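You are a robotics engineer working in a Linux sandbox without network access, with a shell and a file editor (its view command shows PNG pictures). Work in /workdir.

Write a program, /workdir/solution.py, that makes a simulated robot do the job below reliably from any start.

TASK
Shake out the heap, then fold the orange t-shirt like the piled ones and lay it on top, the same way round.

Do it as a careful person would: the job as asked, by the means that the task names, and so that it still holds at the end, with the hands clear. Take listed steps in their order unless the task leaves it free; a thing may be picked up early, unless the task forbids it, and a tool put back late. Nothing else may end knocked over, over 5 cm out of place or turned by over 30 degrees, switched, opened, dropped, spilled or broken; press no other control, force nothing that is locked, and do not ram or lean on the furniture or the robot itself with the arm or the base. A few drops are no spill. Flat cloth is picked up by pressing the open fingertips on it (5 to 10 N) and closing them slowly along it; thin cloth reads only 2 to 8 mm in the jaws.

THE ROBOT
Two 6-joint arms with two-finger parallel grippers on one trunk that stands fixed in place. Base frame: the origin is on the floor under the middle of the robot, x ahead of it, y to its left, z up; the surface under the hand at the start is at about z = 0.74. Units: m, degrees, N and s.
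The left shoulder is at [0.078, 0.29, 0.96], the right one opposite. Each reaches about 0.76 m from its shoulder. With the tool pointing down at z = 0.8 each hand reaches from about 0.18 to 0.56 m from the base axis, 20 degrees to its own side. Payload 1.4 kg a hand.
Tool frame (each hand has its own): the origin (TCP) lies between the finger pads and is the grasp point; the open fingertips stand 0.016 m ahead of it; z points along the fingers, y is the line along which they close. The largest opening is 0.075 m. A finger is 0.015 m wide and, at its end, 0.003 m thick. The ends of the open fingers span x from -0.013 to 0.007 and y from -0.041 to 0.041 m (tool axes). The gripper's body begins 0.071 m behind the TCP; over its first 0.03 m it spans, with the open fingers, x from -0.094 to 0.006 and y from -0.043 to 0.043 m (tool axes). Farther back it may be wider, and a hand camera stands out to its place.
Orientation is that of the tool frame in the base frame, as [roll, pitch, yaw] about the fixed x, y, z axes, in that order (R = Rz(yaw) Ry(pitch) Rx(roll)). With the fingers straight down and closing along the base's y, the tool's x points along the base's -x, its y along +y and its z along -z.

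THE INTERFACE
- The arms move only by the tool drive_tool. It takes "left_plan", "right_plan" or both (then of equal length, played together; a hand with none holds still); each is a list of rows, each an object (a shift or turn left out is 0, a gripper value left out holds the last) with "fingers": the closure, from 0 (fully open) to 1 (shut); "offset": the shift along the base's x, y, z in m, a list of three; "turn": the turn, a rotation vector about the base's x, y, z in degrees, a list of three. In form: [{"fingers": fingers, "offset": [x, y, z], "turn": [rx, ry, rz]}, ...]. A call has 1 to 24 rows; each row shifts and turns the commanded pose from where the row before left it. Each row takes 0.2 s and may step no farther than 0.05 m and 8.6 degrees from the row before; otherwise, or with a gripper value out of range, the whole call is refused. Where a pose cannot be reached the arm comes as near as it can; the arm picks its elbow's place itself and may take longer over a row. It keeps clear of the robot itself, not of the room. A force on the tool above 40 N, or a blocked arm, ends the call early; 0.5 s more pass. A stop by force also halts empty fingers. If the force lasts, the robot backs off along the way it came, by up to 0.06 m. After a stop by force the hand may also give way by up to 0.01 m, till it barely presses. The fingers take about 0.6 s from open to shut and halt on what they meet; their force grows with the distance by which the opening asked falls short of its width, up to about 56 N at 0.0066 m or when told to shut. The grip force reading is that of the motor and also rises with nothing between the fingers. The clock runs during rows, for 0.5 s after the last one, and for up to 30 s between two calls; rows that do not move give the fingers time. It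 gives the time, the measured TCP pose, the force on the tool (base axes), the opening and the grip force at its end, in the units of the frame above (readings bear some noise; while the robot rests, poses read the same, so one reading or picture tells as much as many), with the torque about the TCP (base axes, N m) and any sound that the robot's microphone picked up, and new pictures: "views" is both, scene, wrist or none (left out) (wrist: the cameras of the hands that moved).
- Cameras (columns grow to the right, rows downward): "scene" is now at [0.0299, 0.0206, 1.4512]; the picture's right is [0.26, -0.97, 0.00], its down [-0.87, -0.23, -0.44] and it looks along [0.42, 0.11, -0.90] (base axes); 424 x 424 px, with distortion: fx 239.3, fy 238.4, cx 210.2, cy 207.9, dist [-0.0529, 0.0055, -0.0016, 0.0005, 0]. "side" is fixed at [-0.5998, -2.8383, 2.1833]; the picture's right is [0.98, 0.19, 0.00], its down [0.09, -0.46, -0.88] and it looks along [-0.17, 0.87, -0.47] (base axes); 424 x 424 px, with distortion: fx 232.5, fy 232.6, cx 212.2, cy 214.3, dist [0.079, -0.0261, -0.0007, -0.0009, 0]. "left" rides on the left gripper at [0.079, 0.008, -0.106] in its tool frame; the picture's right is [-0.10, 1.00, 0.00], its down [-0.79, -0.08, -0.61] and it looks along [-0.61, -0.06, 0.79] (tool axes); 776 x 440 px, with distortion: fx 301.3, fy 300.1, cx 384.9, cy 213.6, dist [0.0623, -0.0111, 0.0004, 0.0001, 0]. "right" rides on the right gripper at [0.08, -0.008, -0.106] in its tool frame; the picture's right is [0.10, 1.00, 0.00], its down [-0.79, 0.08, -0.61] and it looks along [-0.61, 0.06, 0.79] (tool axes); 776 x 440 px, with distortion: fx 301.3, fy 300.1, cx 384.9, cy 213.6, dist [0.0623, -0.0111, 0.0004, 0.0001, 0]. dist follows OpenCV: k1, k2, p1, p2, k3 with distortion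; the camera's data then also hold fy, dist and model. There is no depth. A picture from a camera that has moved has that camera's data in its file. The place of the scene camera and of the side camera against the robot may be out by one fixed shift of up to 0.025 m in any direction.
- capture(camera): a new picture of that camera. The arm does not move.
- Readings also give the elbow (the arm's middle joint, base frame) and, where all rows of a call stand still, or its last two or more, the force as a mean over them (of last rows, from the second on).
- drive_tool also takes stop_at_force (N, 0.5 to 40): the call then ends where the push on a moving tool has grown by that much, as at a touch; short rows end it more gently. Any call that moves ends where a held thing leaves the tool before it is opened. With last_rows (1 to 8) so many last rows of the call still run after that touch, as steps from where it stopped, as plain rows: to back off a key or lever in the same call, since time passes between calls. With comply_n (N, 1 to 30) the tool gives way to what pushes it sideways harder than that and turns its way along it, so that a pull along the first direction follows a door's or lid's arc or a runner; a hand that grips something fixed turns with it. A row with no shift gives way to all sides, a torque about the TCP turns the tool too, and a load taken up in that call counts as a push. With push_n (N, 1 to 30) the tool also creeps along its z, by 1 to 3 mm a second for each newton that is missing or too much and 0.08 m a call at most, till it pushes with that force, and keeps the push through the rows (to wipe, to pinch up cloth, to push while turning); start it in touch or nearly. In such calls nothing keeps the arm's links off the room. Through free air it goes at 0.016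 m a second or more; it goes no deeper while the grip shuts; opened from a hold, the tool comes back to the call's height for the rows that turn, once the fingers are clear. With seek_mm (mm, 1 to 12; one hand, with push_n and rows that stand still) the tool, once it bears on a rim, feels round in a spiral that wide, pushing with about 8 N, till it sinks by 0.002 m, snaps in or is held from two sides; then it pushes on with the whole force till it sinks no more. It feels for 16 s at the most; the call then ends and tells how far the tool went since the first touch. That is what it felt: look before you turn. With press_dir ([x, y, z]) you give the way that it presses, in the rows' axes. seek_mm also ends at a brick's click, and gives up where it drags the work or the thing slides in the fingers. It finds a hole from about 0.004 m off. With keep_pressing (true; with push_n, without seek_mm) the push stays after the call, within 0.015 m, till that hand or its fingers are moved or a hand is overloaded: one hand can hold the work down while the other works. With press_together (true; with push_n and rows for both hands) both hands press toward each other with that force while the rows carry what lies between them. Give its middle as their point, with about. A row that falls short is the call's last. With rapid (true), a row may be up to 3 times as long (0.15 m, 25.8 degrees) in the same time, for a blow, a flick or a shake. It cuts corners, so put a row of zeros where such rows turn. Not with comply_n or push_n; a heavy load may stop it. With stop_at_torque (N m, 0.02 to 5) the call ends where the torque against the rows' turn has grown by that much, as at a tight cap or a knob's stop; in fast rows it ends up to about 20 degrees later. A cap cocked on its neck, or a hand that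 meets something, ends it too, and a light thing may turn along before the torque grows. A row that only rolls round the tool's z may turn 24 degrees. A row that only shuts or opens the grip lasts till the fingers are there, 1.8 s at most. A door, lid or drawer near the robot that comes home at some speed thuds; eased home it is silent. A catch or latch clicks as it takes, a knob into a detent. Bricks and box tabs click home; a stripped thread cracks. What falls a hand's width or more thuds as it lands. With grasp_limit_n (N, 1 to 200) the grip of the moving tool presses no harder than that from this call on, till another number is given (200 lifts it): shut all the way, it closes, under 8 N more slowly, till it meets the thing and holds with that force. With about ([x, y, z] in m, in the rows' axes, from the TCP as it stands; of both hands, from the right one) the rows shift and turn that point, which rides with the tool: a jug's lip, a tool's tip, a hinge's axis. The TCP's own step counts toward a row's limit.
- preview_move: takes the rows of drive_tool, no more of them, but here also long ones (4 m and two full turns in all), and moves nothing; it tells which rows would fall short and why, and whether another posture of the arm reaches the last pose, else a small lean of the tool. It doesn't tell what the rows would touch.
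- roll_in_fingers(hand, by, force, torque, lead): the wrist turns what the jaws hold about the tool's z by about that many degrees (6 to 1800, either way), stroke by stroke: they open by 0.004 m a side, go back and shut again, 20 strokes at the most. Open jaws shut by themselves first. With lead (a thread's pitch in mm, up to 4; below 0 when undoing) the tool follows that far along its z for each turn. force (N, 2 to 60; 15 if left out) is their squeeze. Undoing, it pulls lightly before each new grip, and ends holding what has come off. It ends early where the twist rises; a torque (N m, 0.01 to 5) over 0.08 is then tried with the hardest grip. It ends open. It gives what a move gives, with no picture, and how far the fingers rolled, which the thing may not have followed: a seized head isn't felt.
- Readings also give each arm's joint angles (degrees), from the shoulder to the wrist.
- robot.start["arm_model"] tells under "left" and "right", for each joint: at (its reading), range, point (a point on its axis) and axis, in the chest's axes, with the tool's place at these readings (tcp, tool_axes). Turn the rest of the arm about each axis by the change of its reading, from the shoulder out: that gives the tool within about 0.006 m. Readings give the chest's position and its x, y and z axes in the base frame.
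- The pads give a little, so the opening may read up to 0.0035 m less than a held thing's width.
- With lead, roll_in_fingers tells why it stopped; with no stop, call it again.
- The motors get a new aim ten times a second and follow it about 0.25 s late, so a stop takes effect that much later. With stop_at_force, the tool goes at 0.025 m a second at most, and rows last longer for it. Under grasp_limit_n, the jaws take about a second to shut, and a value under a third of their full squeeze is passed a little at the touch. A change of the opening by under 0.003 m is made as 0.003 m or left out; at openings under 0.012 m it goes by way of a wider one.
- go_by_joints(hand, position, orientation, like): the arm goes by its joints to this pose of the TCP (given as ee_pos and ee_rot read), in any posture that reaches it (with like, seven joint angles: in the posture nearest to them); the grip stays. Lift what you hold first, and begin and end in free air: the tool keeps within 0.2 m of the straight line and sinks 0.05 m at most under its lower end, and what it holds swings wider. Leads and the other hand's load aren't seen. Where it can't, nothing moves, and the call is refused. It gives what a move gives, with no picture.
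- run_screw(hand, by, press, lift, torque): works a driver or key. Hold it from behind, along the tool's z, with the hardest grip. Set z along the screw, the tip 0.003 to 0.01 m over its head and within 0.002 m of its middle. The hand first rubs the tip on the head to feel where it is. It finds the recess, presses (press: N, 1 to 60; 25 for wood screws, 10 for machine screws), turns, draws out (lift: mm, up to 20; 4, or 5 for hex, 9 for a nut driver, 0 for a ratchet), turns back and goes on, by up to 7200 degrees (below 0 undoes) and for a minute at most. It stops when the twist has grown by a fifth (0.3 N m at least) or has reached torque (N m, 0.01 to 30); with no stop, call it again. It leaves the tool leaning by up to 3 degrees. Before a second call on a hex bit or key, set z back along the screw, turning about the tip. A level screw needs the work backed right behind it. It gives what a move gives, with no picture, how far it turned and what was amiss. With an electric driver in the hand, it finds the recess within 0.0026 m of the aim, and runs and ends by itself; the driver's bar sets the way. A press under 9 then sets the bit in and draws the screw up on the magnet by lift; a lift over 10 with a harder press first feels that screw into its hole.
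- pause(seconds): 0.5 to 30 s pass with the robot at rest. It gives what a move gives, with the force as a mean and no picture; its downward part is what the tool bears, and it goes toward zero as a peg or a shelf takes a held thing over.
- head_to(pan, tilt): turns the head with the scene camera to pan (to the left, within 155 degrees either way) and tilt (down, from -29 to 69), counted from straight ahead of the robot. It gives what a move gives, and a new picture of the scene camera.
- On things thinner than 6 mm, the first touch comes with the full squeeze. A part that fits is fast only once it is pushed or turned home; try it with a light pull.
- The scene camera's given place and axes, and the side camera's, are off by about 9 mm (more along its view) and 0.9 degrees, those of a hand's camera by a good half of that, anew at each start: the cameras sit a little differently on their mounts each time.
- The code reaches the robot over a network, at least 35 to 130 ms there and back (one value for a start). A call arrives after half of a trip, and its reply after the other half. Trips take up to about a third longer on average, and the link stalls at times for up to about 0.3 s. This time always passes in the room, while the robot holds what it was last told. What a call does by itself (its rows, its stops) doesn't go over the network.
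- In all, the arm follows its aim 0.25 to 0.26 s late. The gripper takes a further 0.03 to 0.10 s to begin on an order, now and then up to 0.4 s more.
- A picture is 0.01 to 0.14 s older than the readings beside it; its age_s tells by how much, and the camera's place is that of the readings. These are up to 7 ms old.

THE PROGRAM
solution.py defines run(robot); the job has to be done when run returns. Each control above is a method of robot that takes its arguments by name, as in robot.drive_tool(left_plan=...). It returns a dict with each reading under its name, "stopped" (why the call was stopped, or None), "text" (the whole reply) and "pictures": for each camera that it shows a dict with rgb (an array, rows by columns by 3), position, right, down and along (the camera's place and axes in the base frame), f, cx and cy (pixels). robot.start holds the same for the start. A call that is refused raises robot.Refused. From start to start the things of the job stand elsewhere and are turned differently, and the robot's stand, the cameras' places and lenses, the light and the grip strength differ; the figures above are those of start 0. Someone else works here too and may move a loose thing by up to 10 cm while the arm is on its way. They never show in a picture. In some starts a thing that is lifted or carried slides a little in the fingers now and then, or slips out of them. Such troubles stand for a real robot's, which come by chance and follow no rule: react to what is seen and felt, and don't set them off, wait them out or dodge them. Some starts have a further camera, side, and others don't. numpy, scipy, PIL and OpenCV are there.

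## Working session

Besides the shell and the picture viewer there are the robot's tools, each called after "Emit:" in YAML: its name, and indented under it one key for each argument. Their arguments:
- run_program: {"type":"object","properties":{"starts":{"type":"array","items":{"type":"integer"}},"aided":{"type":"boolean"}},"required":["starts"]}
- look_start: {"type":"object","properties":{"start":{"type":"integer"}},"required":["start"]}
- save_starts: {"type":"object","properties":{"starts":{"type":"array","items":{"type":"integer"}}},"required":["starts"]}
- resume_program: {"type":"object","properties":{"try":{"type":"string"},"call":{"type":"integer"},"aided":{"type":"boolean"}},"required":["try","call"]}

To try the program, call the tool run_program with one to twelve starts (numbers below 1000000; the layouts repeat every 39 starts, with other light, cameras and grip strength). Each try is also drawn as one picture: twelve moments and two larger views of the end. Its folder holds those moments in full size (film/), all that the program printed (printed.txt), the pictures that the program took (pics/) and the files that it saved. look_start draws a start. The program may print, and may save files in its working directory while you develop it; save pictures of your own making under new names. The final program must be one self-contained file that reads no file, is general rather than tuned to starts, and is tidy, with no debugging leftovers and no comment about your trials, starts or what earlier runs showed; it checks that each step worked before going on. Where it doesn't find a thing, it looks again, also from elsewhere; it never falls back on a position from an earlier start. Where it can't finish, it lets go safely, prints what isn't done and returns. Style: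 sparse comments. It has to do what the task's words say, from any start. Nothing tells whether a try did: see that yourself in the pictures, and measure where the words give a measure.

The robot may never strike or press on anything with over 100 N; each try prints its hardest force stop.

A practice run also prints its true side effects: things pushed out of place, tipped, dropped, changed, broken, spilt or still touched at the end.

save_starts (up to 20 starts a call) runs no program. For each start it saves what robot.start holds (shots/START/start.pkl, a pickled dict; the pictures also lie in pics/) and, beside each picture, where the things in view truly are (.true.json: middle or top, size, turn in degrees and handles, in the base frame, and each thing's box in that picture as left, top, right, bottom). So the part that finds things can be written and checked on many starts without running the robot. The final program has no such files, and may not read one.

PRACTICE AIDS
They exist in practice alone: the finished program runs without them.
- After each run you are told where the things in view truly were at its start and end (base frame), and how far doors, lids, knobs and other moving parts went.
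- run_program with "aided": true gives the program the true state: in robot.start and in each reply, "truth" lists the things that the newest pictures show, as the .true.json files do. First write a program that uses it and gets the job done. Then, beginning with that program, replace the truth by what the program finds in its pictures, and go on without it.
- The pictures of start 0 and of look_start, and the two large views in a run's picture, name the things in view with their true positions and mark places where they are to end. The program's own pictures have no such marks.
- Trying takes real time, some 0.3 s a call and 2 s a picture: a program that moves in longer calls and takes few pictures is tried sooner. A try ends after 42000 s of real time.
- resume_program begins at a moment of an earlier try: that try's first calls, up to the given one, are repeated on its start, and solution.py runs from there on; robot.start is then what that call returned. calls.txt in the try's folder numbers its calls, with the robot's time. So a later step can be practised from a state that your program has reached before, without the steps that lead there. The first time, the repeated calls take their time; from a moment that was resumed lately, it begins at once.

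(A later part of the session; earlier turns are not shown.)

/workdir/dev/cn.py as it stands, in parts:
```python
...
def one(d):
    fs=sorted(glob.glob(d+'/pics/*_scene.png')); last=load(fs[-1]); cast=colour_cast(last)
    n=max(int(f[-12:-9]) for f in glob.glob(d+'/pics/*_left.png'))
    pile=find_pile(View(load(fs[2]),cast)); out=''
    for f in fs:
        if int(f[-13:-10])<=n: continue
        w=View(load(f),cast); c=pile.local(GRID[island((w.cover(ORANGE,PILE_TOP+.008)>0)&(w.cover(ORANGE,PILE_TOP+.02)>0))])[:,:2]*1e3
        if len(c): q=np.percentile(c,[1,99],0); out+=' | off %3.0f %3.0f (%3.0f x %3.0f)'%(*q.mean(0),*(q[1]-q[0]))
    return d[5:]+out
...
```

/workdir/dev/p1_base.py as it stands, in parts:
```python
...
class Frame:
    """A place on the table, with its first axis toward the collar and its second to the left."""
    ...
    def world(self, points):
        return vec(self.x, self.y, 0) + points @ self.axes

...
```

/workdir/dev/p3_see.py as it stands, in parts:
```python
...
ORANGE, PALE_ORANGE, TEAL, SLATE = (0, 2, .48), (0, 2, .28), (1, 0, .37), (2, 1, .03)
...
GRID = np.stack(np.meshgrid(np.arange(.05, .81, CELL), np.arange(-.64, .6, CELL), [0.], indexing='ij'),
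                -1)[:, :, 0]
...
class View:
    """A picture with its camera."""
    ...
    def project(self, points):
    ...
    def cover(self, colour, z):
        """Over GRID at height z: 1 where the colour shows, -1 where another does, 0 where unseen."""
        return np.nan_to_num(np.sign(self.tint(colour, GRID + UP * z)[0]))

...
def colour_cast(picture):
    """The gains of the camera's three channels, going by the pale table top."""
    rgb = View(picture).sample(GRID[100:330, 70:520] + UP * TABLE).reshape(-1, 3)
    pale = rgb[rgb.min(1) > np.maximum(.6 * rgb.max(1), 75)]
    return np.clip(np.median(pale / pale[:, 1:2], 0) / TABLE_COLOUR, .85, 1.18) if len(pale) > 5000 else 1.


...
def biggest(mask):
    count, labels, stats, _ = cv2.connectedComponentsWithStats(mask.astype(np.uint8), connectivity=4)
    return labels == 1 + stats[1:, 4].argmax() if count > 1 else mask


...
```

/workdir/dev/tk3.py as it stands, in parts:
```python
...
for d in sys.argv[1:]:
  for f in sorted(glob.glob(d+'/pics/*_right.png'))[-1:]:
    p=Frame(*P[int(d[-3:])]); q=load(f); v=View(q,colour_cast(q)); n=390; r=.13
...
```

View /workdir/m2.png

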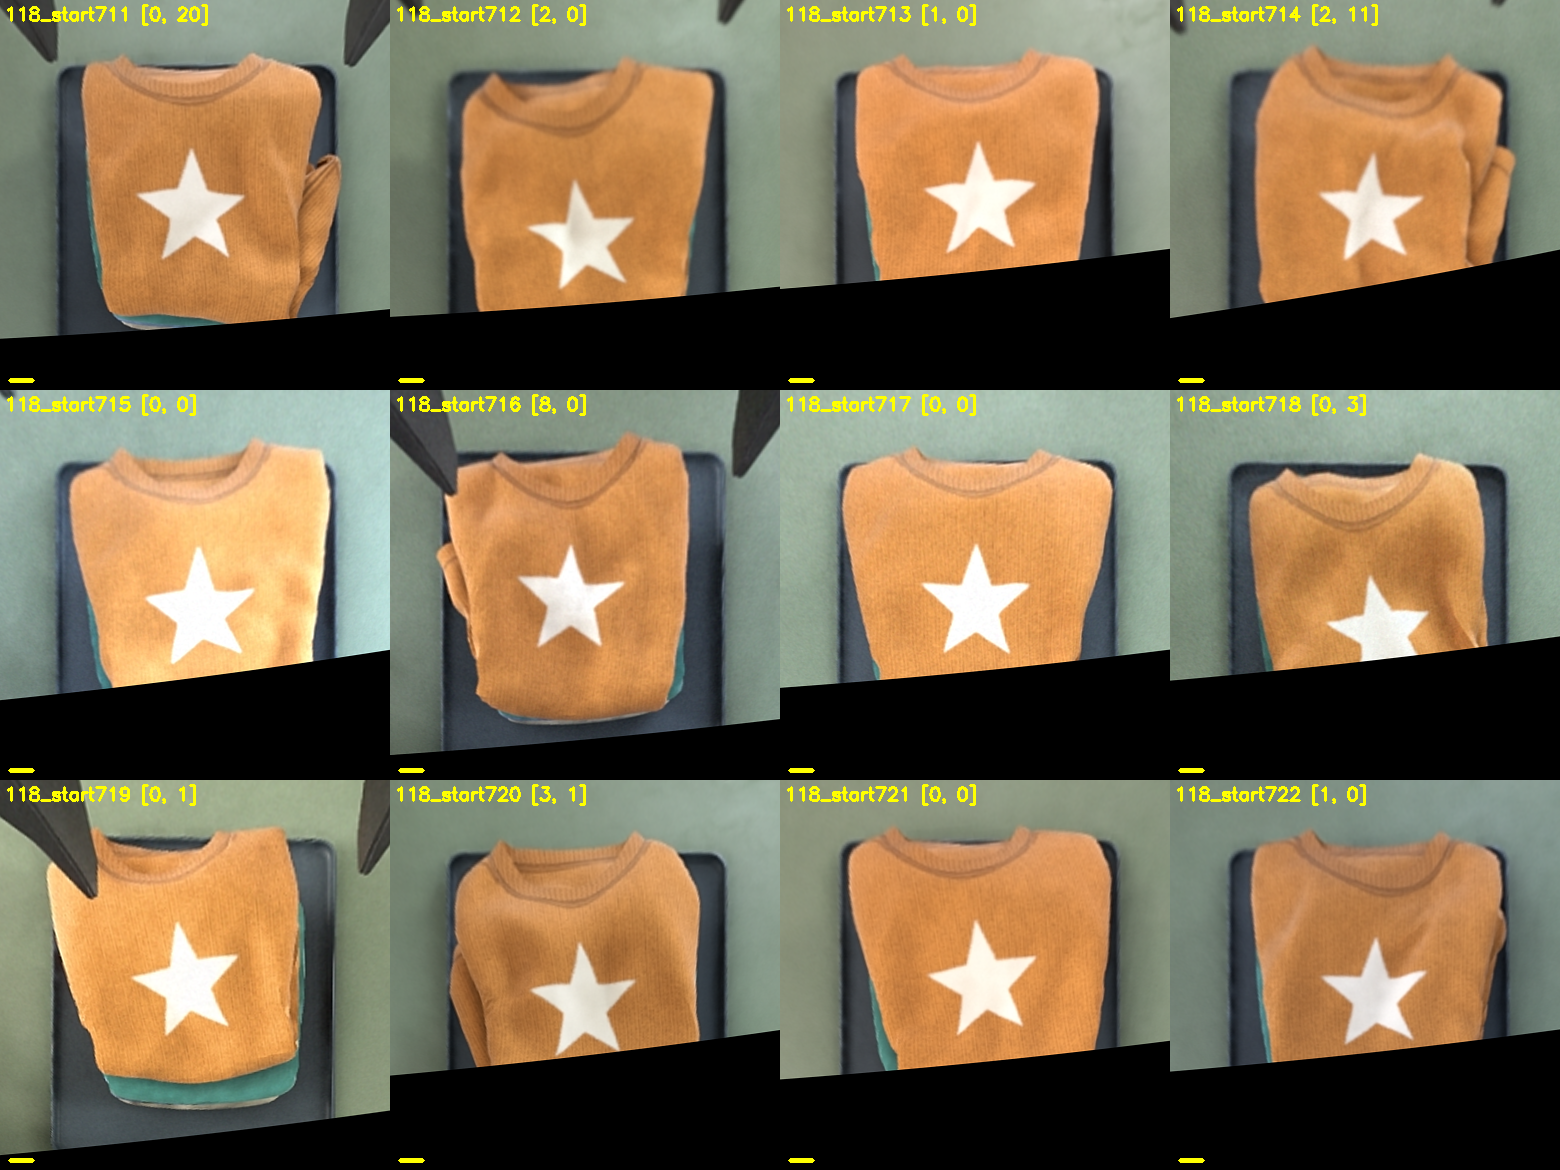

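View /workdir/m.png

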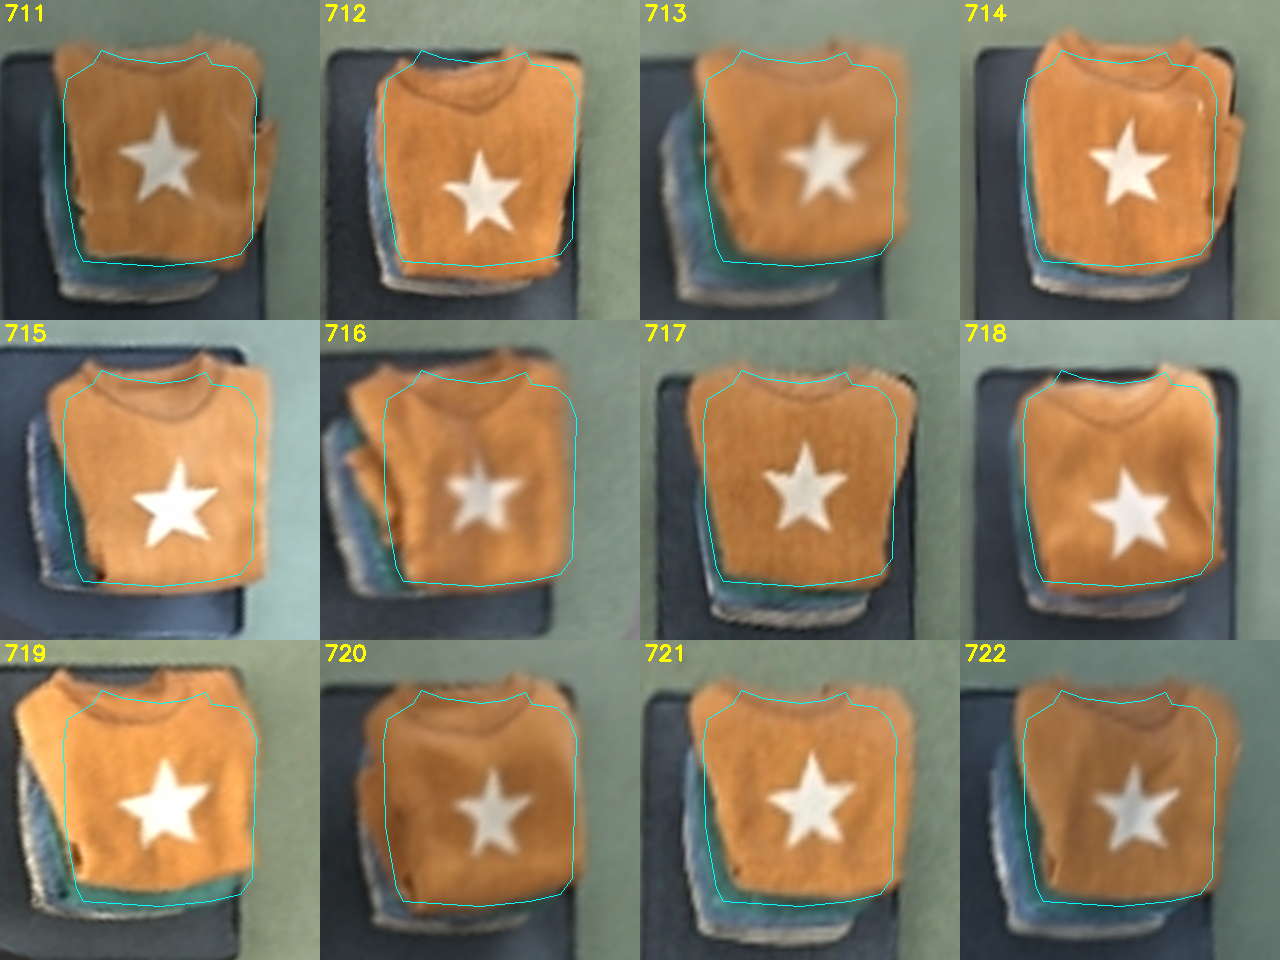

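```bash
cd /workdir && cat dev/p4_job.py | sed -n 1,420p
```

```text
# ---------------------------------------------------------------- the job

GAZES = ((-8, 62), (-22, 58), (8, 58))
CREASE_AT_SHOULDER, CREASE_AT_HEM = .08, {-1: .05, 1: .056}
PINCH_OPENING, HEM_OPENING, FOLD_OPENING = .04, .05, .056
INSET = .01
LEFT_REACH = .78
STAR_ON_PILE, FOLD_ON_PILE, SQUARE_SLOPE = vec(-.017, -.001), -.054, .035
YOKE = np.clip(FOLDED, (.02, -.04), (1, .04))
FOLD_STAGES = ((1, 0, 0), (.6, .35, .15), (.3, .52, .35), (0, .65, .55), (-.5, .4, .9), (-1, 0, 1))
PATS = ((-.025, 0), (-.048, .018), (-.048, -.018))
MOST_STEPS = 20


def crease_of(back, side):
    """The line along which a side is folded, from the shoulder toward the hem."""
    slant = np.degrees((CREASE_AT_HEM[side] - CREASE_AT_SHOULDER) / .28)
    return back.moved(-.08, side * CREASE_AT_SHOULDER, side * slant)


def pair(frame, z, half, pitch, attitude):
    """Both hands across the frame, half to each side and pitched together; attitude(side) is a hand's own."""
    both = turn([0, 0, frame.angle]) @ turn([0, -pitch, 0])
    return {hand: (frame(0, SIDE[hand] * half, z), both @ attitude(SIDE[hand])) for hand in HANDS}


def by_corners(frame, height, half, pitch, spread, tilt=10):
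    """Hands at two corners of an edge; spread turns their jaws from inward (0) to outward (1)."""
    return pair(frame, FLOOR + height, half, pitch,
                lambda side: turn([-side * tilt, 0, 0]) @ facing(90 + side * (50 * spread - 25)))


def flanking(frame, z, half, pitch=0, tilt=60, roll=0):
    """Hands tilted in from the two sides, one finger over the other; roll turns an end over toward the robot."""
    return pair(frame, z, half, pitch, lambda side: facing(0, 0, -side * tilt) @ turn([0, 0, side * roll]))


def astride(frame, z, half, pitch):
    """Hands side by side that close along the first axis; the right one, its bulk below, is the more upright."""
    return pair(frame, z, half, pitch, lambda side: facing(-90, 42 if side > 0 else -27))


def arch(start, end, height):
    """Poses on an arch from one to the other."""
    return [{hand: (tip + (end[hand][0] - tip) * (1 - np.cos(np.pi * share)) / 2
                    + UP * height * np.sin(np.pi * share),
                    turn(turn_between(attitude, end[hand][1]) * share) @ attitude)
             for hand, (tip, attitude) in start.items()} for share in np.linspace(0, 1, 7)[1:]]


def span(hand, tip):
    """How far out from its base the arm has to reach."""
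    return np.linalg.norm((tip - BASES[hand])[:2])


def reaching(hand, tip, heading):
    """The attitude nearest to that heading in which the hand gets to a place on the table."""
    way, far = tip - BASES[hand], span(hand, tip)
    return facing(np.interp(far, (.55, .7), (heading, np.degrees(np.arctan2(way[1], way[0])))),
                  np.interp(far, (.4, .55, .7), (5, 20, 48)))


def within_reach(frame, half):
    """The frame, drawn toward the left shoulder until the left hand gets to its place in it."""
    tip = frame(0, half)
    return Frame(*(frame(0, 0) - (tip - BASES['left']) * max(1 - LEFT_REACH / span('left', tip), 0))[:2], frame.angle)


class Job:
    def __init__(self, robot):
        self.robot, self.arms = robot, Arms(robot)
        self.gaze, self.cast, self.camera_shift, self.camera_turn = None, 1., np.zeros(3), np.eye(3)
        self.scene = self.shirt = self.pile = self.cameras = self.shoulder = None
        self.state, self.angle, self.misses, self.ledge = HEAP, 0, 0, 0
        self.bias, self.off_middle = dict.fromkeys(HANDS, np.zeros(3)), .003

    # -- looking

    def view(self, reading):
        view = View(reading['pictures']['scene'], self.cast)
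        view.position, view.axes = view.position + self.camera_shift, view.axes @ self.camera_turn
        return view

    def bare_view(self):
        """The head's latest view, without the arms."""
        view = self.view(self.arms.reading)
        for hand in HANDS:
            view.hide(Posture(hand, *self.arms.pose(hand)).balls)
        return view

    def see(self, scene):
        """Finds the shirt and the pile, and returns whether both show."""
        self.scene, self.shirt, pile = scene, Shirt(scene), find_pile(scene)
        if self.state >= PACKET and scene.cover(ORANGE, PILE_TOP + .016)[drawn(FOLDED, self.pile)].mean() > 0:
            self.state = PILED
            return True
        if pile is None or self.shirt.area < .01:
            return False
        self.pile = self.arms.pile = pile
        state = self.shirt.state(self.angle)
        # What looks more folded than one step can have made it is a heap.
        self.state = state if state <= max(self.state, FACE_UP) + 1 else HEAP
        return True

    def look(self):
        self.arms.park()
        for gaze in GAZES:
            reading = (self.robot.capture(camera='scene') if gaze == self.gaze
                       else self.robot.head_to(pan=gaze[0], tilt=gaze[1]))
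            self.gaze, self.cast = gaze, colour_cast(reading['pictures']['scene'])
            if self.see(self.view(reading)):
                return
        raise Failed('the shirt and the pile are not both in sight')

    def calibrate(self):
        """Sets the head's camera right by what the hands' cameras see from close by."""
        arms, scene, shirt = self.arms, self.scene, self.shirt.spread()
        left = ((shirt(-.02, 0, .79), facing(shirt.angle, -10)) if shirt
                else (GRID[self.shirt.mask].mean(0) + UP * .84, facing(0, -10)))
        arms.travel(arms.arrange({'left': left, 'right': (self.pile(0, 0, .83), facing(self.pile.angle, -10))}),
                    rest=1, views='wrist')
        self.cameras = {hand: HandCamera(*arms.sight(hand)) for hand in HANDS}
        views = [(self.cameras[hand].view(*arms.sight(hand)), arms.pose(hand)[0], vec(.004, .004, .004, 3, 3, 3))
                 for hand in HANDS]
        shift = offset_between(scene.cover(ORANGE, TABLE + .005), views[0][0].cover(ORANGE, TABLE + .005))
        rough = scene.moved(np.r_[shift, 0, 0, 0], scene.position)
        self.see(rough)
        things = [(ORANGE, FLAT_EDGES, self.shirt.spread()), (TEAL, PILE_EDGES, self.pile)]
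        cameras, _ = adjust([(rough, rough.position, vec(.02, .02, .02, .7, .7, .7))] + views,
                            [thing for thing in things if thing[2]], (.025, .02, .012, .008, .006))
        self.camera_shift = cameras[0].position - scene.position
        self.camera_turn = scene.axes.T @ cameras[0].axes
        arms.go(arms.arrange(shifted(arms.aim, UP * .07)))

    def standing(self, hand):
        """The true pose of the pressing fingertips, going by the cloth's edges in the hand's picture."""
        picture, tip, attitude, opening = self.arms.sight(hand)
        view = self.cameras[hand].view(picture, tip, attitude, opening)
        true, agreement = self.shirt.align(view, jaws({hand: (tip, attitude)}, -opening)[hand][0])
        rotation = true.axes @ view.axes.T
        seen = true.position + rotation @ (tip - view.position)
        sure = agreement >= .8 and np.linalg.norm(seen - tip) <= .032
        if self.state == PACKET:
            ray = (tip - view.position) / np.linalg.norm(tip - view.position)
            if ray[2] > -.6:  # a grazing view of a thick edge tells no distance
                level = ray * (1, 1, 0) / np.linalg.norm(ray[:2])
                seen -= level * (level @ (seen - tip))
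            sure &= np.linalg.norm((seen - tip)[:2]) < .015
        return (seen, rotation @ attitude) if sure else (vec(*(tip - self.bias[hand])[:2], seen[2]), attitude)

    def overhang(self, back, side, goal):
        """How far the crease lies outside its place, at the hem (left hand) and at the shoulder (right hand)."""
        crease, excess = crease_of(self.shirt.follow(self.bare_view(), back, side, goal), side), {}
        along, across, _ = crease.local(GRID[self.view(self.arms.reading).cover(ORANGE, TABLE + .012) > 0]).T
        for hand, first, last in (('left', .19, .27), ('right', -.035, .02)):
            offsets = side * across[(first < along) & (along < last) & (np.abs(across) < .045)]
            excess[hand] = np.sort(offsets)[-6] if len(offsets) > 6 else 0.
        return excess

    def track_pile(self):
        """Follows the pile if the head's latest view, in which an arm may hide a part of it, shows it elsewhere."""
        view = self.view(self.arms.reading)
        pile, top = find_pile(view), biggest(view.cover(TEAL, PILE_TOP - .01) > 0)
        if pile and overlap(top, drawn(FOLDED, pile)) > overlap(top, drawn(FOLDED, self.pile)) + .05:
            self.pile = self.arms.pile = pile

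    def landing(self, view, grip):
        """How far the held shirt lies ahead of its place on the pile and to the left, and its turn (radians)."""
        star = find_star(view, self.pile, (PILE_TOP + .022 + grip[2]) / 2)
        ahead, aside = (0, 0) if star is None else star - STAR_ON_PILE
        ahead = .5 * ahead + .63 * (fold_edge(view, self.pile, grip) - FOLD_ON_PILE)
        if (view.cover(TEAL, PILE_TOP)[drawn(YOKE, self.pile)] > 0).sum() > 10:
            ahead = min(ahead, -.02)
        slope = shoulder_slope(view, self.pile, aside)
        return ahead, .65 * aside, 0 if slope is None else slope - SQUARE_SLOPE

    def over_pile(self, sight, *marks):
        """A view of the right hand, set right by these coloured edges of the pile, and the hand's place over it."""
        view, tip = self.cameras['right'].view(*sight), sight[1]
        things = [(colour, edges, self.pile) for colour, edges in marks]
        true = adjust([(view, tip, vec(.006, .006, .003, 3, 3, 3))], things, (.03, .02, .012, .008, .006), 0)[0][0]
        return true, self.pile.local(true.position + true.axes @ view.axes.T @ (tip - view.position))

    def peek(self):
        """Stands the right hand up on the fold that it holds, and returns its view and its place over the pile."""
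        arms, held = self.arms, dict(self.arms.aim)
        upright = held['right'][0] + UP * .005, facing(self.pile.angle - 90, -32, 10)
        arms.carry(*arms.chain({**held, 'right': upright}), rest=1, views='wrist')
        sight = arms.sight('right')
        arms.carry(held)
        return self.over_pile(sight, (TEAL, NEAR_EDGES), (SLATE, TRAY_EDGES))

    def inspect(self):
        """Looks from above how far the lower layer of the shirt on the pile sticks out, counted to the left."""
        arms, pile = self.arms, self.pile
        arms.travel(arms.arrange({'right': (pile(-.03, 0, 1), facing(pile.angle))}),
                    openings=[.075], rest=1, views='wrist')
        view, _ = self.over_pile(arms.sight('right'), (SLATE, TRAY_RIM))
        cells = pile.local(GRID[biggest((view.cover(PALE_ORANGE, PILE_TOP + .008) > 0) & drawn(1.6 * FOLDED, pile))])
        (left, at_left), (right, at_right) = ledge(cells, 1), ledge(cells, -1)
        self.ledge, self.shoulder = (left, at_left) if left > right else (-right, at_right)

    def on_pile(self):
        """The places in the pile's frame that the shirt on it covers, allowing for the flank that the head sees."""
        low, high = (self.scene.cover(ORANGE, PILE_TOP + rise) > 0 for rise in (.008, .02))
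        return self.pile.local(GRID[island(low & high)])[:, :2] - (0, .004)

    def offset(self):
        """How far the shirt on the pile lies from its middle."""
        cells = self.on_pile()
        return np.percentile(cells, [1, 99], 0).mean(0) if len(cells) else vec(0, 0)

    def tray_rim(self):
        """How far to the left the pile's tray goes where the shirt is folded."""
        x, y, _ = np.linspace(self.pile(-TRAY[0], TRAY[1]), self.pile(*TRAY)).T
        return (y - .6 * np.abs(x - x.clip(.34, .43))).max()

    def berth(self):
        """Where the star of the open shirt can lie clear of the tray."""
        y = max(self.tray_rim() + .235, .095)
        return Frame(np.interp(y, (.1, .15), (.4, .418)), y, 5)

    # -- handling

    def aims(self, wish):
        return self.arms.arrange(shifted(wish, self.bias))

    def carry(self, *wishes, **options):
        self.arms.carry(*map(self.aims, wishes), **options)

    def swing(self, *wishes, **options):
        """Carries with as little turning of the wrists as the wishes allow."""
        self.arms.carry(*self.arms.chain(*(shifted(wish, self.bias) for wish in wishes)), **options)

    def set_down(self, poses, opening, force, dips=None):
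        """Presses the open fingertips on the table at these places, and returns the poses that it took.

        The jaws are brought to these slopes (degrees along the tool's y) if any are given.
        """
        arms, places = self.arms, {hand: tip for hand, (tip, _) in poses.items()}
        clear = UP * (.025 + 1.5 * self.shirt.rise)
        arms.travel(arms.arrange(shifted(parted(poses, .025), UP * .11)))
        ways, self.bias = [shifted(poses, clear + UP * .005)], dict.fromkeys(HANDS, np.zeros(3))
        for tries in range(3):
            arms.go(*ways, openings=[opening])
            arms.press(poses, force, views='wrist' if tries else 'both')
            if not tries and self.shirt.changed(self.bare_view()) > .06:
                raise Missed('the shirt does not lie where it was seen')
            better, right = {}, True
            for hand, pose in poses.items():
                aim, attitude = sunk(hand, pose, arms.pose(hand)[0][2] - .001)
                tip, true = self.standing(hand)
                self.bias[hand] = arms.pose(hand)[0] - tip
                miss = (places[hand] - tip)[:2]
                slope = np.cross(UP, true[:, 1]) * (np.degrees(true[2, 1]) - dips[hand] if dips else 0)
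                right &= np.linalg.norm(miss) < .005 and np.linalg.norm(slope) < 2
                better[hand] = aim + vec(*miss, 0), turn(slope) @ attitude
            if right or tries == 2:
                return poses
            poses, ways = better, [shifted(arms.aim, clear), shifted(better, clear - UP * .007)]

    def take(self, wish):
        """Pinches up the shirt at its edge with both hands, the outer fingers lower, and returns their poses."""
        poses = self.arms.arrange(wish, shifted(wish, UP * .04), level=True)
        middle, dip = GRID[self.shirt.mask].mean(0), 1.5 + self.misses
        dips = {hand: dip * np.sign((middle - tip)[:2] @ attitude[:2, 1]) for hand, (tip, attitude) in poses.items()}
        self.set_down({hand: (tip, attitude @ turn([dips[hand] * attitude[2, 2], 0, 0]))
                       for hand, (tip, attitude) in poses.items()}, PINCH_OPENING, 6 + self.misses, dips)
        self.arms.pinch(PINCH_OPENING)
        if not all(self.arms.holding(.0009)):
            raise Missed('the fingers got no hold of the shirt')
        return poses

    def straddle(self, wish, opening, *others, level=False):
        """Sets the lower fingertips of tilted jaws on the table at the wished places; the others are reached too."""
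        fitted = self.arms.arrange(jaws(wish, opening), jaws(shifted(wish, UP * .04), opening), *others, level=level)
        poses = jaws({hand: (wish[hand][0], fitted[hand][1]) for hand in HANDS}, opening)
        return self.arms.grounded(self.set_down(poses, opening, 3), opening)

    def slide(self, starts, ends):
        """Presses the fingertips on the cloth at the starts, and slides it to the ends."""
        arms = self.arms
        first, last = (arms.arrange({hand: (tip + UP * .003, reaching(hand, tip, 0)) for hand, tip in tips.items()})
                       for tips in (starts, ends))
        arms.travel(arms.arrange(shifted(first, UP * .1)))
        arms.go(shifted(first, UP * .03), openings=[.015])
        arms.press(first, 3)
        arms.go({hand: pressing(hand, vec(*tip[:2], arms.pose(hand)[0][2]), attitude, 3)
                 for hand, (tip, attitude) in last.items()}, speed=.025, stop_at_force=25)
        arms.go(*(shifted({hand: arms.pose(hand) for hand in HANDS}, UP * rise) for rise in (.015, .1)), speed=.1)

    def stroke(self, spots, way, opening=.056, height=.007):
        """Presses lightly on the shirt on the pile at each of these spots, and goes on from there along the way."""
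        arms, way = self.arms, way @ self.pile.axes[:2]
        wishes = [{'right': (self.pile(*spot, PILE_TOP + height), facing(self.pile.angle, -10))} for spot in spots]
        arms.travel(arms.arrange(shifted(wishes[0], UP * .11)))
        for wish in wishes:
            down = arms.arrange(wish, shifted(wish, way + UP * .06), level=True)
            arms.go(shifted(down, UP * .06), openings=[opening])
            arms.go(down, shifted(down, way), speed=.025, rest=1, stop_at_force=20)
            arms.go(shifted(down, way + UP * .06), speed=.08)
        arms.go(arms.arrange(shifted(wishes[-1], way + UP * .11)))
        self.inspect()

    def put_down(self):
        """Lowers whatever the hands still hold on to the free table, and lets go."""
        arms = self.arms
        arms.ease()
        if any(arms.holding()):
            middle = np.mean([tip for tip, _ in arms.aim.values()], 0)
            stops = [vec(*middle[:2], min(FLOOR + .05, middle[2]))]
            if middle[2] > .95 or middle[1] < self.tray_rim() + .08:
                berth, high = self.berth(), max(middle[2], 1.05)
                stops = [vec(*middle[:2], high), berth(-.07, 0, high), berth(.14, 0, FLOOR + .05)]
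            arms.go(*arms.chain(*(shifted(arms.aim, stop - middle) for stop in stops)), speed=.1)
        arms.let_go()

    # -- the steps

    def shake_out(self):
        """Lifts the shirt by its hem corners, or a heap by two corners of its outline, and shakes it out."""
        self.draw_out()
        shirt = self.shirt.spread()
        if shirt:
            grip, half = shirt.moved(HEM + .009), HALF_WIDTH - .011
            held, lifted = self.take(by_corners(grip, 0, half, 0, 0, 0)), grip.moved(.1)
        else:
            grip, half = self.shirt.corners((50, 50, 130, 90)[self.misses])
            tips = {hand: grip(0, side * half, FLOOR) for hand, side in SIDE.items()}
            held, lifted = self.take({h: (tip, reaching(h, tip, 0)) for h, tip in tips.items()}), self.berth()
        half += .006
        self.shake_and_lay(half, shifted(held, UP * .05 + grip.axes[0] * .01),
                           by_corners(grip.toward(lifted, .6), .15, half, 10, .3),
                           by_corners(lifted, .26, half, 30, .6))

    def draw_out(self):
        """Draws the shirt away from the trunk if the hands have no room at its near edge."""
        shirt, middle = self.shirt.spread(), GRID[self.shirt.mask].mean(0)
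        if shirt and min(shirt(HEM, across)[0] for across in (-.125, .125)) < (.25 if self.misses else .27):
            start, half = shirt.moved(.06), .1
            goal = Frame(.51, (shirt.y + self.berth().y) / 2, shirt.angle / 3).moved(.06)
        elif not shirt and middle[0] < .32:
            (start, half), goal = self.shirt.corners(50), self.berth().moved(.1)
        else:
            return
        self.slide(*({hand: frame(0, SIDE[hand] * half, FLOOR) for hand in HANDS} for frame in (start, goal)))
        self.look()

    def shake_and_lay(self, half, *lift):
        """Lifts the held shirt, shakes it and lays it face down, the collar toward the robot."""
        arms, place, length = self.arms, self.berth().moved(-COLLAR), COLLAR - HEM - .009

        def holding(along, height, pitch=45, spread=.8):
            return by_corners(place.moved(along), height, half, pitch, spread)

        self.carry(*lift, holding(.08, length + .05), speed=.2)
        high = self.aims(holding(.08, length + .08))
        low = shifted(high, -UP * .045)
        arms.play([high, low] * 3 + [low] * 2, rapid=True)
        self.carry(holding(-.03, length + .025), speed=.12)
        self.carry(*(holding(along, height, pitch, 1) for along, height, pitch in (
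            (-.02, length - .015, 45), (.05, length - .08, 35), (length - .16, .15, 15), (length - .07, .07, 5),
            (length - .01, .014, 5))), speed=.15)
        arms.play([arms.aim] * 2, openings=[.03])
        combed = shifted(arms.aim, {hand: vec(.035, SIDE[hand] * .035, 0) @ place.axes for hand in HANDS})
        arms.go(*(arms.arrange(shifted(parted(combed, out), UP * up)) for out, up in ((0, 0), (.01, .03), (.02, .1))),
                speed=.1)

    def smooth(self):
        """Strokes both sleeves outward, clear of the tray."""
        back = self.shirt.face_down()
        goal = back.moved(-.04, max(self.tray_rim() + .233 - back(-.04, 0)[1], 0))
        self.slide({hand: back(*self.shirt.cuff(back, side) + (.003, -side * .022), FLOOR)
                    for hand, side in SIDE.items()},
                   {hand: goal(0, side * .203, FLOOR) for hand, side in SIDE.items()})

    def stretch(self):
        """Strokes the shoulders toward the robot, to flatten the back and bring it where the hands can fold it."""
        back = self.shirt.face_down()
        starts = {hand: back(self.shirt.reach(back, side * .1, -1) + .022, side * .1, FLOOR)
                  for hand, side in SIDE.items()}
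        way = np.clip(back.x - .4, .018, .07)
        self.slide(starts, {hand: tip + vec(-way, SIDE[hand] * .004, 0) @ back.axes for hand, tip in starts.items()})

    def fold_right(self):
        back, rim = self.shirt.face_down(), self.tray_rim()
        self.fold_side(back, -1, max(back.y - max(rim + .125, np.clip(rim + .19, .055, .07)), 0))

    def fold_left(self):
        back = self.shirt.half_folded(self.angle)
        # Where the right side has gone in too far at the hem, the left one goes in less.
        lack = np.clip(self.shirt.edge(back, .18, -1) + CREASE_AT_HEM[-1] + .002, 0, .01)
        back = back.moved(-.08, 0, np.degrees(lack / .26)).moved(.08)
        self.fold_side(back, 1, max(self.tray_rim() + .165 - back(-.08, 0)[1], 0))

    def fold_side(self, back, side, shift):
        """Draws the shirt outward by shift at a hem corner and a sleeve, and lays that side over the back."""
        hem = self.shirt.reach(back, side * .11, 1) - .02
        widest = .2 if side < 0 else np.clip(.26 - back(-.06, 0)[1], .15, .2)
        spots = {'left': vec(hem, self.shirt.edge(back, hem, side) - side * INSET),
                 'right': self.shirt.shoulder(back, side, widest, INSET)}
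        headings = {'left': back.angle, 'right': back.angle + (55 if side > 0 else -45)}
        held = self.take({hand: (back(*spot, FLOOR), reaching(hand, back(*spot), headings[hand]))
                          for hand, spot in spots.items()})
        goal = back.moved(0, side * shift)
        crease = crease_of(goal, side)
        places = {hand: crease.local(goal(*spot))[:2] * vec(1, side) for hand, spot in spots.items()}
        lengths = {hand: radius - .035 for hand, (_, radius) in places.items()}
        if side > 0:  # the cuff must come to lie inside the crease, wherever the sleeve is held
            lengths['right'] = max(lengths['right'] - .012, .057)
        laid = {'left': turn(crease.axes[0] * side * 45) @ held['left'][1],
                'right': turn(-goal.axes[1] * 20) @ facing(goal.angle - side * 55)}
        over_tray = np.interp(goal(*spots['right'])[1] - self.tray_rim(), (-.04, -.01), (.06, 0))
        sleeve_lift = over_tray + (.04 if side * shift > .01 else 0)
        places['right'][1] -= over_tray / 3  # lifting the sleeve draws the shirt too

        def holding(out, up, share):
            poses = {}
```

```bash
cd /workdir && sed -n 420,760p dev/p4_job.py
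```

```text
            poses = {}
            for hand, (along, radius) in places.items():
                radius = np.interp(out, (-1, 1), (lengths[hand], radius))
                height = .02 + max(up * radius, sleeve_lift if hand == 'right' and out >= 0 else 0)
                poses[hand] = (crease(along, side * out * radius, FLOOR + height),
                               turn(turn_between(held[hand][1], laid[hand]) * share) @ held[hand][1])
            return poses

        ways = [self.aims(wish) for wish in (shifted(held, UP * .012), *(holding(*stage) for stage in FOLD_STAGES))]
        self.arms.carry(*map(clear_of_trunk, self.arms.route(ways, .03)), speed=.1, views='scene')
        for _ in range(3):
            excess = self.overhang(back, side, goal)
            if max(excess.values()) < .004:
                break
            for hand in HANDS:
                lengths[hand] = min(lengths[hand] + np.clip(1.8 * excess[hand], -.008, .04), .135)
            self.carry(holding(-1, 0, 1), speed=.05, views='scene')
        self.arms.let_go()
        self.angle = goal.angle

    def fold_hem(self):
        """Clasps the hem from both sides and carries it over on to the shoulders."""
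        arms, (strip, length, _) = self.arms, self.shirt.box(self.angle)
        along = min(self.shirt.reach(strip, across, 1) for across in (-.04, .04)) - .018
        right, left = (self.shirt.edge(strip, along - .005, side) for side in (-1, 1))
        grip, half = strip.moved(along, (left + right) / 2), (left - right) / 2 + .012
        wish = flanking(grip, FLOOR, half)
        start = self.straddle(wish, HEM_OPENING, jaws(shifted(parted(wish, .025 - half), UP * .005), .02))
        under = arms.wedge(shifted(parted(start, .04 - half), UP * .003), HEM_OPENING)
        arms.gather(under, parted(under, -.02), HEM_OPENING)
        if not all(arms.holding(.0012)):
            raise Missed('the fingers got no hold of the hem')
        start = self.aims(flanking(grip, FLOOR + .02, .018))
        over, laid = (self.aims(flanking(strip.moved(.046 - length, .002), FLOOR + height, half, 15, 50, 112))
                      for height, half in ((.065, .018), (.04, .043)))
        arms.carry(start, *map(arms.arrange, arch(start, over, .068)), speed=.12)
        arms.carry(laid, speed=.04)
        arms.unclasp(-strip.axes[0] * .035 + UP * .004)
        self.angle = strip.angle

    def stack(self):
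        """Lifts the folded shirt by its fold and lays it on the pile."""
        packet, length, _ = self.shirt.box(self.angle)
        right, left = (self.shirt.edge(packet, length - .03, side) for side in (-1, 1))
        grip, half = packet.moved(0, (left + right) / 2 + self.off_middle), max((left - right) / 2 - .027, .045)
        right, left = (self.shirt.reach(grip, side * half, 1) for side in (-1, 1))
        grip = grip.moved((left + right) / 2, 0, np.degrees((right - left) / 2 / half)).moved(.01)
        pitch = np.interp(span('right', grip(0, -half)), (.51, .56), (-15, -9))
        start = self.straddle(astride(grip, FLOOR, half, pitch), FOLD_OPENING, level=True)
        self.arms.gather(start, shifted(start, -grip.axes[0] * .037), FOLD_OPENING)
        left, right = self.arms.holding(.0052 - .001 * self.misses)
        if not (left and right):
            self.off_middle += .004 * (left - right)
            raise Missed('the fingers got no hold of the fold')
        half, high = half + .004, PILE_TOP + 2 * length + .005
        self.swing(*(astride(grip.moved(along), z, half, pitch) for along, z, pitch in (
            (-.045, FLOOR + .025, -10), (-.06, FLOOR + .08, -10), (-.105, FLOOR + .15, 0), (-.105, high, 10))),
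            speed=.12, views='scene')
        self.track_pile()
        self.drape(grip.moved(-.105), half, length, high)

    def drape(self, start, half, length, high):
        """Sets the hanging collar down on the pile and draws the fold back, so that the front comes up."""
        middle, skew = self.pile.moved(0, self.off_middle - .008), -.004
        over, end = within_reach(middle.moved(.074), half), middle.moved(.044 - length)
        # Far out the left hand lies nearly level, and needs more room above the pile.
        low = PILE_TOP + np.interp(span('left', end(0, half)), (.64, .72), (.028, .04))

        def holding(share, z):
            frame = over.toward(end, share)
            along_cloth = share * frame.axes[0] - (1 - share) * UP
            return shifted(astride(frame, z, half, 62 - 10 * share),
                           {hand: along_cloth * skew * SIDE[hand] for hand in HANDS})

        ways = [astride(start.toward(over, share), high, half, 10 + 52 * share) for share in (.25, .5, .75)]
        for tries_left in (2, 1, 0):
            down = [holding(0, high - .045), holding(.5, PILE_TOP + length - .006), holding(1, low)]
            self.swing(*ways, holding(0, high), speed=.13)
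            self.swing(*down, speed=.08)
            ahead, aside, turned = self.landing(*self.peek())
            # One hand held back against the other turns the shirt, and also moves it to the side.
            more = np.clip(skew + .045 * turned, -.014, .014) - skew
            shift = np.clip(.45 * more - aside, -.015, .015)
            better = within_reach(over.moved(np.clip(-ahead, 0, .02), shift), half)
            gain = over.local(better(0, 0))[0]
            if gain < .008 and max(abs(aside), abs(aside + .07 * turned)) < .013 or not tries_left:
                break
            ways, over, end, skew = down[1::-1], better, end.moved(gain, shift), skew + more
        end = end.moved(np.clip(-ahead, -.025, .01))
        self.swing(holding(1, low), speed=.04)
        self.arms.play([shifted(self.arms.aim, UP * rise) for rise in (0, .005, .01)], openings=[.03])
        self.arms.let_go()

    def pat(self):
        """Pats the shirt on the pile smooth, toward its fold."""
        self.stroke(PATS, vec(0, 0))

    def centre(self):
        """Strokes the shirt toward the middle of the pile."""
        offset = self.offset()
        way = -offset * (1 + .018 / np.linalg.norm(offset))  # the arm and the cloth give before the shirt slides
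        self.stroke([offset - way / 3], way)

    def square(self):
        """Strokes a shoulder outward, over the lower layer."""
        outward = vec(0, np.sign(self.ledge))
        self.stroke([self.shoulder - outward * .04], outward * .025, opening=.014, height=0)

    # -- the whole

    def attempt(self, step):
        """Takes the step, lets go safely if it fails, and looks at what has come of it."""
        try:
            step()
        except Missed:
            self.arms.ease()
            self.arms.let_go()
        except Failed:
            self.put_down()
        self.look()

    def following(self, step):
        """The step that the shirt needs next."""
        if self.state == FACE_DOWN:
            if step in (self.stretch, self.fold_right):
                return self.fold_right
            return self.stretch if step == self.smooth else self.smooth
        return {ONE_SIDE_IN: self.fold_left, STRIP: self.fold_hem, PACKET: self.stack}.get(self.state, self.shake_out)

    def tidy(self):
        self.attempt(self.pat)
        for _ in range(3):
            if .011 < np.abs(self.offset()).max() < .04:
                self.attempt(self.centre)
        for most in (.01, .013):
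            if abs(self.ledge) > most and np.sign(self.ledge) * self.offset()[1] < .009:
                self.attempt(self.square)

    def flaws(self):
        """What is amiss with the shirt on the pile."""
        scene, size = self.scene, FOLDED.max(0)
        bare = self.pile.local(GRID[scene.cover(TEAL, PILE_TOP) > 0])[:, :2]
        faults = {'the shirt sticks out beyond the pile': (np.abs(self.on_pile()) > size + .025).any(1).sum() > 10,
                  'the shirt does not cover the pile': (np.abs(bare) < size - .025).all(1).sum() > 10,
                  'the lower layer of the shirt sticks out': abs(self.ledge) > .015,
                  'the front of the shirt does not show on top': find_star(scene, self.pile) is None}
        return [fault for fault, found in faults.items() if found]

    def do(self):
        """Does the job and returns what is amiss."""
        self.look()
        self.calibrate()
        self.look()
        step = self.shake_out
        for _ in range(MOST_STEPS):
            self.attempt(step)
            if self.state == PILED:
                self.tidy()
                return self.flaws()
            last, step = step, self.following(step)
            self.misses = self.misses + 1 if step == last else 0
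            if self.misses > 3:
                break
        raise Failed(f"the step '{step.__name__.replace('_', ' ')}' does not work")

    def give_up(self):
        for step in (self.put_down, self.arms.park):
            with suppress(Failed, self.robot.Refused):
                step()


def run(robot):
    job = Job(robot)
    try:
        flaws = job.do()
    except (Failed, robot.Refused) as error:
        job.give_up()
        flaws = [f'the shirt is not folded and on the pile ({error})']
    for flaw in flaws:
        print('Not done:', flaw)
```

```bash
cd /workdir && for s in 711 714 719 716; do echo $s; ls runs/118_start$s/pics/*.png | xargs -n1 basename | tr '\n' ' '; echo; done; ls dev; cat dev/mk.sh; cat dev/mksq.py; nproc
```

```text
711
000_left.png 000_right.png 000_scene.png 000_side.png 002_scene.png 003_left.png 003_right.png 007_scene.png 017_scene.png 021_left.png 021_right.png 021_scene.png 023_left.png 023_right.png 036_scene.png 045_scene.png 056_scene.png 060_left.png 060_right.png 060_scene.png 062_left.png 062_right.png 065_left.png 065_right.png 068_scene.png 069_scene.png 074_scene.png 077_left.png 077_right.png 077_scene.png 079_left.png 079_right.png 081_left.png 081_right.png 084_scene.png 088_scene.png 091_left.png 091_right.png 091_scene.png 093_left.png 093_right.png 095_left.png 095_right.png 107_scene.png 110_left.png 110_right.png 110_scene.png 112_left.png 112_right.png 115_scene.png 118_left.png 118_right.png 123_left.png 123_right.png 131_scene.png 144_right.png 146_scene.png 
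714
000_left.png 000_right.png 000_scene.png 000_side.png 002_scene.png 003_left.png 003_right.png 007_scene.png 017_scene.png 021_left.png 021_right.png 021_scene.png 022_left.png 022_right.png 022_scene.png 024_left.png 024_right.png 027_left.png 027_right.png 040_scene.png 050_scene.png 060_scene.png 063_left.png 063_right.png 063_scene.png 065_left.png 065_right.png 067_left.png 067_right.png 070_scene.png 071_scene.png 072_scene.png 076_scene.png 079_left.png 079_right.png 079_scene.png 081_left.png 081_right.png 084_scene.png 088_scene.png 091_left.png 091_right.png 091_scene.png 093_left.png 093_right.png 095_left.png 095_right.png 107_scene.png 110_left.png 110_right.png 110_scene.png 112_left.png 112_right.png 115_scene.png 118_left.png 118_right.png 123_left.png 123_right.png 131_scene.png 144_right.png 146_scene.png 152_right.png 154_scene.png 160_right.png 162_scene.png 
719
000_left.png 000_right.png 000_scene.png 000_side.png 002_scene.png 003_left.png 003_right.png 007_scene.png 017_scene.png 021_left.png 021_right.png 021_scene.png 023_left.png 023_right.png 036_scene.png 048_scene.png 057_scene.png 061_left.png 061_right.png 061_scene.png 063_left.png 063_right.png 066_left.png 066_right.png 069_scene.png 074_scene.png 077_left.png 077_right.png 077_scene.png 079_left.png 079_right.png 081_left.png 081_right.png 084_scene.png 088_scene.png 091_left.png 091_right.png 091_scene.png 093_left.png 093_right.png 105_scene.png 108_left.png 108_right.png 108_scene.png 110_left.png 110_right.png 113_scene.png 116_left.png 116_right.png 121_left.png 121_right.png 129_scene.png 142_right.png 144_scene.png 150_right.png 152_scene.png 
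716
000_left.png 000_right.png 000_scene.png 000_side.png 002_scene.png 003_left.png 003_right.png 007_scene.png 011_left.png 011_right.png 011_scene.png 013_left.png 013_right.png 026_scene.png 036_scene.png 048_scene.png 052_left.png 052_right.png 052_scene.png 054_left.png 054_right.png 057_left.png 057_right.png 060_scene.png 061_scene.png 066_scene.png 070_left.png 070_right.png 070_scene.png 072_left.png 072_right.png 074_left.png 074_right.png 077_scene.png 081_scene.png 084_left.png 084_right.png 084_scene.png 086_left.png 086_right.png 088_left.png 088_right.png 100_scene.png 103_left.png 103_right.png 103_scene.png 105_left.png 105_right.png 113_scene.png 116_left.png 116_right.png 116_scene.png 118_left.png 118_right.png 121_scene.png 124_left.png 124_right.png 129_left.png 129_right.png 138_scene.png 151_right.png 153_scene.png 159_right.png 161_scene.png 167_right.png 169_scene.png 
ac.py
an.py
bk.sh
ck.py
cl.py
cn.py
co.py
col.py
cr.py
cs.py
dbg.py
dr.py
dry.py
dry2.py
dry3.py
dry4.py
e1.py
e10.py
e11.py
e12.py
e13.py
e2.py
e3.py
e4.py
e5.py
e6.py
e7.py
e8.py
e9.py
ee.py
en.py
ep.py
ev.py
fd.py
fin.py
final_094.py
final_117.py
fitc.py
fitc2.py
fitk.py
fl.py
fo.py
fr.py
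fs.py
fs1.py
fs2.py
fs3.py
fs4.py
fw.py
ga.py
gg.py
gp.py
gq.py
grips.npy
gv.py
hb.py
hc.py
hc2.py
hg.py
hm.py
hv.py
js.py
kin.py
l1.py
la.py
lastn.py
ld.py
le.py
le2.py
le3.py
lib0.py
lib1.py
lib2.py
ln.py
ln2.py
lw.py
lw2.py
ly.py
mk.sh
mkh.sh
mksq.py
mkt.py
mont.py
mp.py
oc.py
ov.py
ov2.py
p1_base.py
p2_035.py
p2_040.py
p2_042.py
p2_047.py
p2_048.py
p2_049.py
p2_050.py
p2_051.py
p2_052.py
p2_054.py
p2_058.py
p2_059.py
p2_060.py
p2_061.py
p2_062.py
p2_063.py
p2_064.py
p2_065.py
p2_066.py
p2_068.py
p2_069.py
p2_070.py
p2_arm.py
p2_old.py
p3_035.py
p3_040.py
p3_047.py
p3_048.py
p3_049.py
p3_050.py
p3_051.py
p3_052.py
p3_054.py
p3_058.py
p3_059.py
p3_060.py
p3_061.py
p3_062.py
p3_063.py
p3_064.py
p3_065.py
p3_066.py
p3_068.py
p3_069.py
p3_070.py
p3_094.py
p3_117.py
p3_old.py
p3_see.py
p4_023.py
p4_035.py
p4_038.py
p4_040.py
p4_042.py
p4_043.py
p4_044.py
p4_047.py
p4_048.py
p4_049.py
p4_050.py
p4_051.py
p4_052.py
p4_054.py
p4_058.py
p4_059.py
p4_060.py
p4_061.py
p4_062.py
p4_063.py
p4_064.py
p4_065.py
p4_066.py
p4_068.py
p4_069.py
p4_070.py
p4_071.py
p4_072.py
p4_076.py
p4_093.py
p4_094.py
p4_117.py
p4_hang.py
p4_job.py
p4_old.py
pk.sh
pk10.py
pk11.py
pk12.py
pk13.py
pk14.py
pk15.py
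pk16.py
pk2.py
pk3.py
pk4.py
pk5.py
pk6.py
pk7.py
pk8.py
pk9.py
pkl.py
pl.py
pp.py
probe.py
ps.py
reach.py
reach2.py
reach3.py
rf.py
rg.py
rg2.py
rg3.py
rg4.py
rg5.py
rs.py
sc.py
sd.py
seq.py
sh.py
sh2.py
sm.py
sp.py
sq.py
sq2.py
st.py
sub.py
sv.py
sw.py
sz.py
t1.py
t2.py
t3.py
t4.py
t477.py
t497.py
t5.py
t_reshake.py
t_smooth.py
t_sq.py
t_stroke.py
t_top.py
t_tuck.py
t_tuck0.py
t_tuckB.py
t_tuckC.py
tk.py
tk2.py
tk3.py
top5.py
tops.py
tpl.py
tv.py
two.py
v.py
vis.py
wd.py
wfit.py
wp.py
wv.py
x.py
x_037.py
x_wide.py
#!/bin/bash
cd /workdir; cat dev/p1_base.py dev/p2_arm.py dev/p3_see.py dev/p4_job.py > solution.py
[ "$1" = final ] || cat dev/dbg.py $@ >> solution.py
python3 -m py_compile solution.py && wc -l solution.py
import sys,glob,json
S=''.join(open('/workdir/dev/'+f).read() for f in ('p1_base.py','p2_arm.py','p3_see.py','p4_job.py')); exec(S)
from PIL import Image
def load(f):
    p=json.load(open(f[:-4]+'.json')); p['rgb']=np.array(Image.open(f).convert('RGB')); return p
SH={}
for d in glob.glob('/workdir/runs/09[5-9]_start*'):
    s=int(d[-3:]); t=[t for t in json.load(open(d+'/truth.json')) if 'tray' in t['name']][0]['centre']
    p=load(f'/workdir/runs/094_start{s}/pics/007_scene.png'); q=find_pile(View(p,colour_cast(p))); SH[s]=(round(float(t[0]-q.x),4),round(float(t[1]-q.y),4))
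open('/workdir/solution.py','w').write(S+f'\nSHIFTS={SH}\n'+open('/workdir/dev/t_sq.py').read()); print(SH)
2
```

```bash
cd /workdir && cat > dev/stg.py <<'EOF'
# stg.py dirs : rectified head views of the stages (strip, packet, draped, patted)
import sys,glob,json,os
exec(''.join(open('/workdir/dev/'+f).read() for f in ('p1_base.py','p2_arm.py','p3_see.py','p4_job.py')))
from PIL import Image
def load(f):
    p=json.load(open(f[:-4]+'.json')); p['rgb']=np.array(Image.open(f).convert('RGB')); return p
R=[]
for d in sys.argv[1:]:
    fs=[f for f in sorted(glob.glob(d+'/pics/*_scene.png')) if not os.path.exists(f.replace('scene','left'))]
    rs=sorted(f for f in glob.glob(d+'/pics/*_right.png') if not os.path.exists(f.replace('_right','_left')))
    k=max(i for i,f in enumerate(fs) if f<rs[0])   # draped
    T=[]
    for f,z in ((fs[k-3],.75),(fs[k-2],.76),(fs[k],.815),(fs[k+1],.815),(fs[-1],.815)):
        p=load(f); v=View(p,colour_cast(p)); m=biggest(v.cover(ORANGE,z)>0); c=GRID[m].mean(0)
        fr=Frame(c[0],c[1],0); n=310; r=.19 if z<.755 else .135
        a,b=np.meshgrid(np.linspace(r,-r,n),np.linspace(r,-r,n),indexing='ij')
        im=cv2.remap(p['rgb'],v.project(fr.world(np.dstack([a,b,0*a+z]))).astype(np.float32),None,cv2.INTER_CUBIC)
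        cv2.putText(im,d[-3:]+' '+os.path.basename(f)[:3],(4,20),0,.6,(255,255,0),2); T.append(im)
    R.append(np.hstack(T))
Image.fromarray(np.vstack(R)).save('/workdir/m.png')
EOF
python3 dev/stg.py runs/118_start{711,714,716,719}
```

```text
(no output)
```

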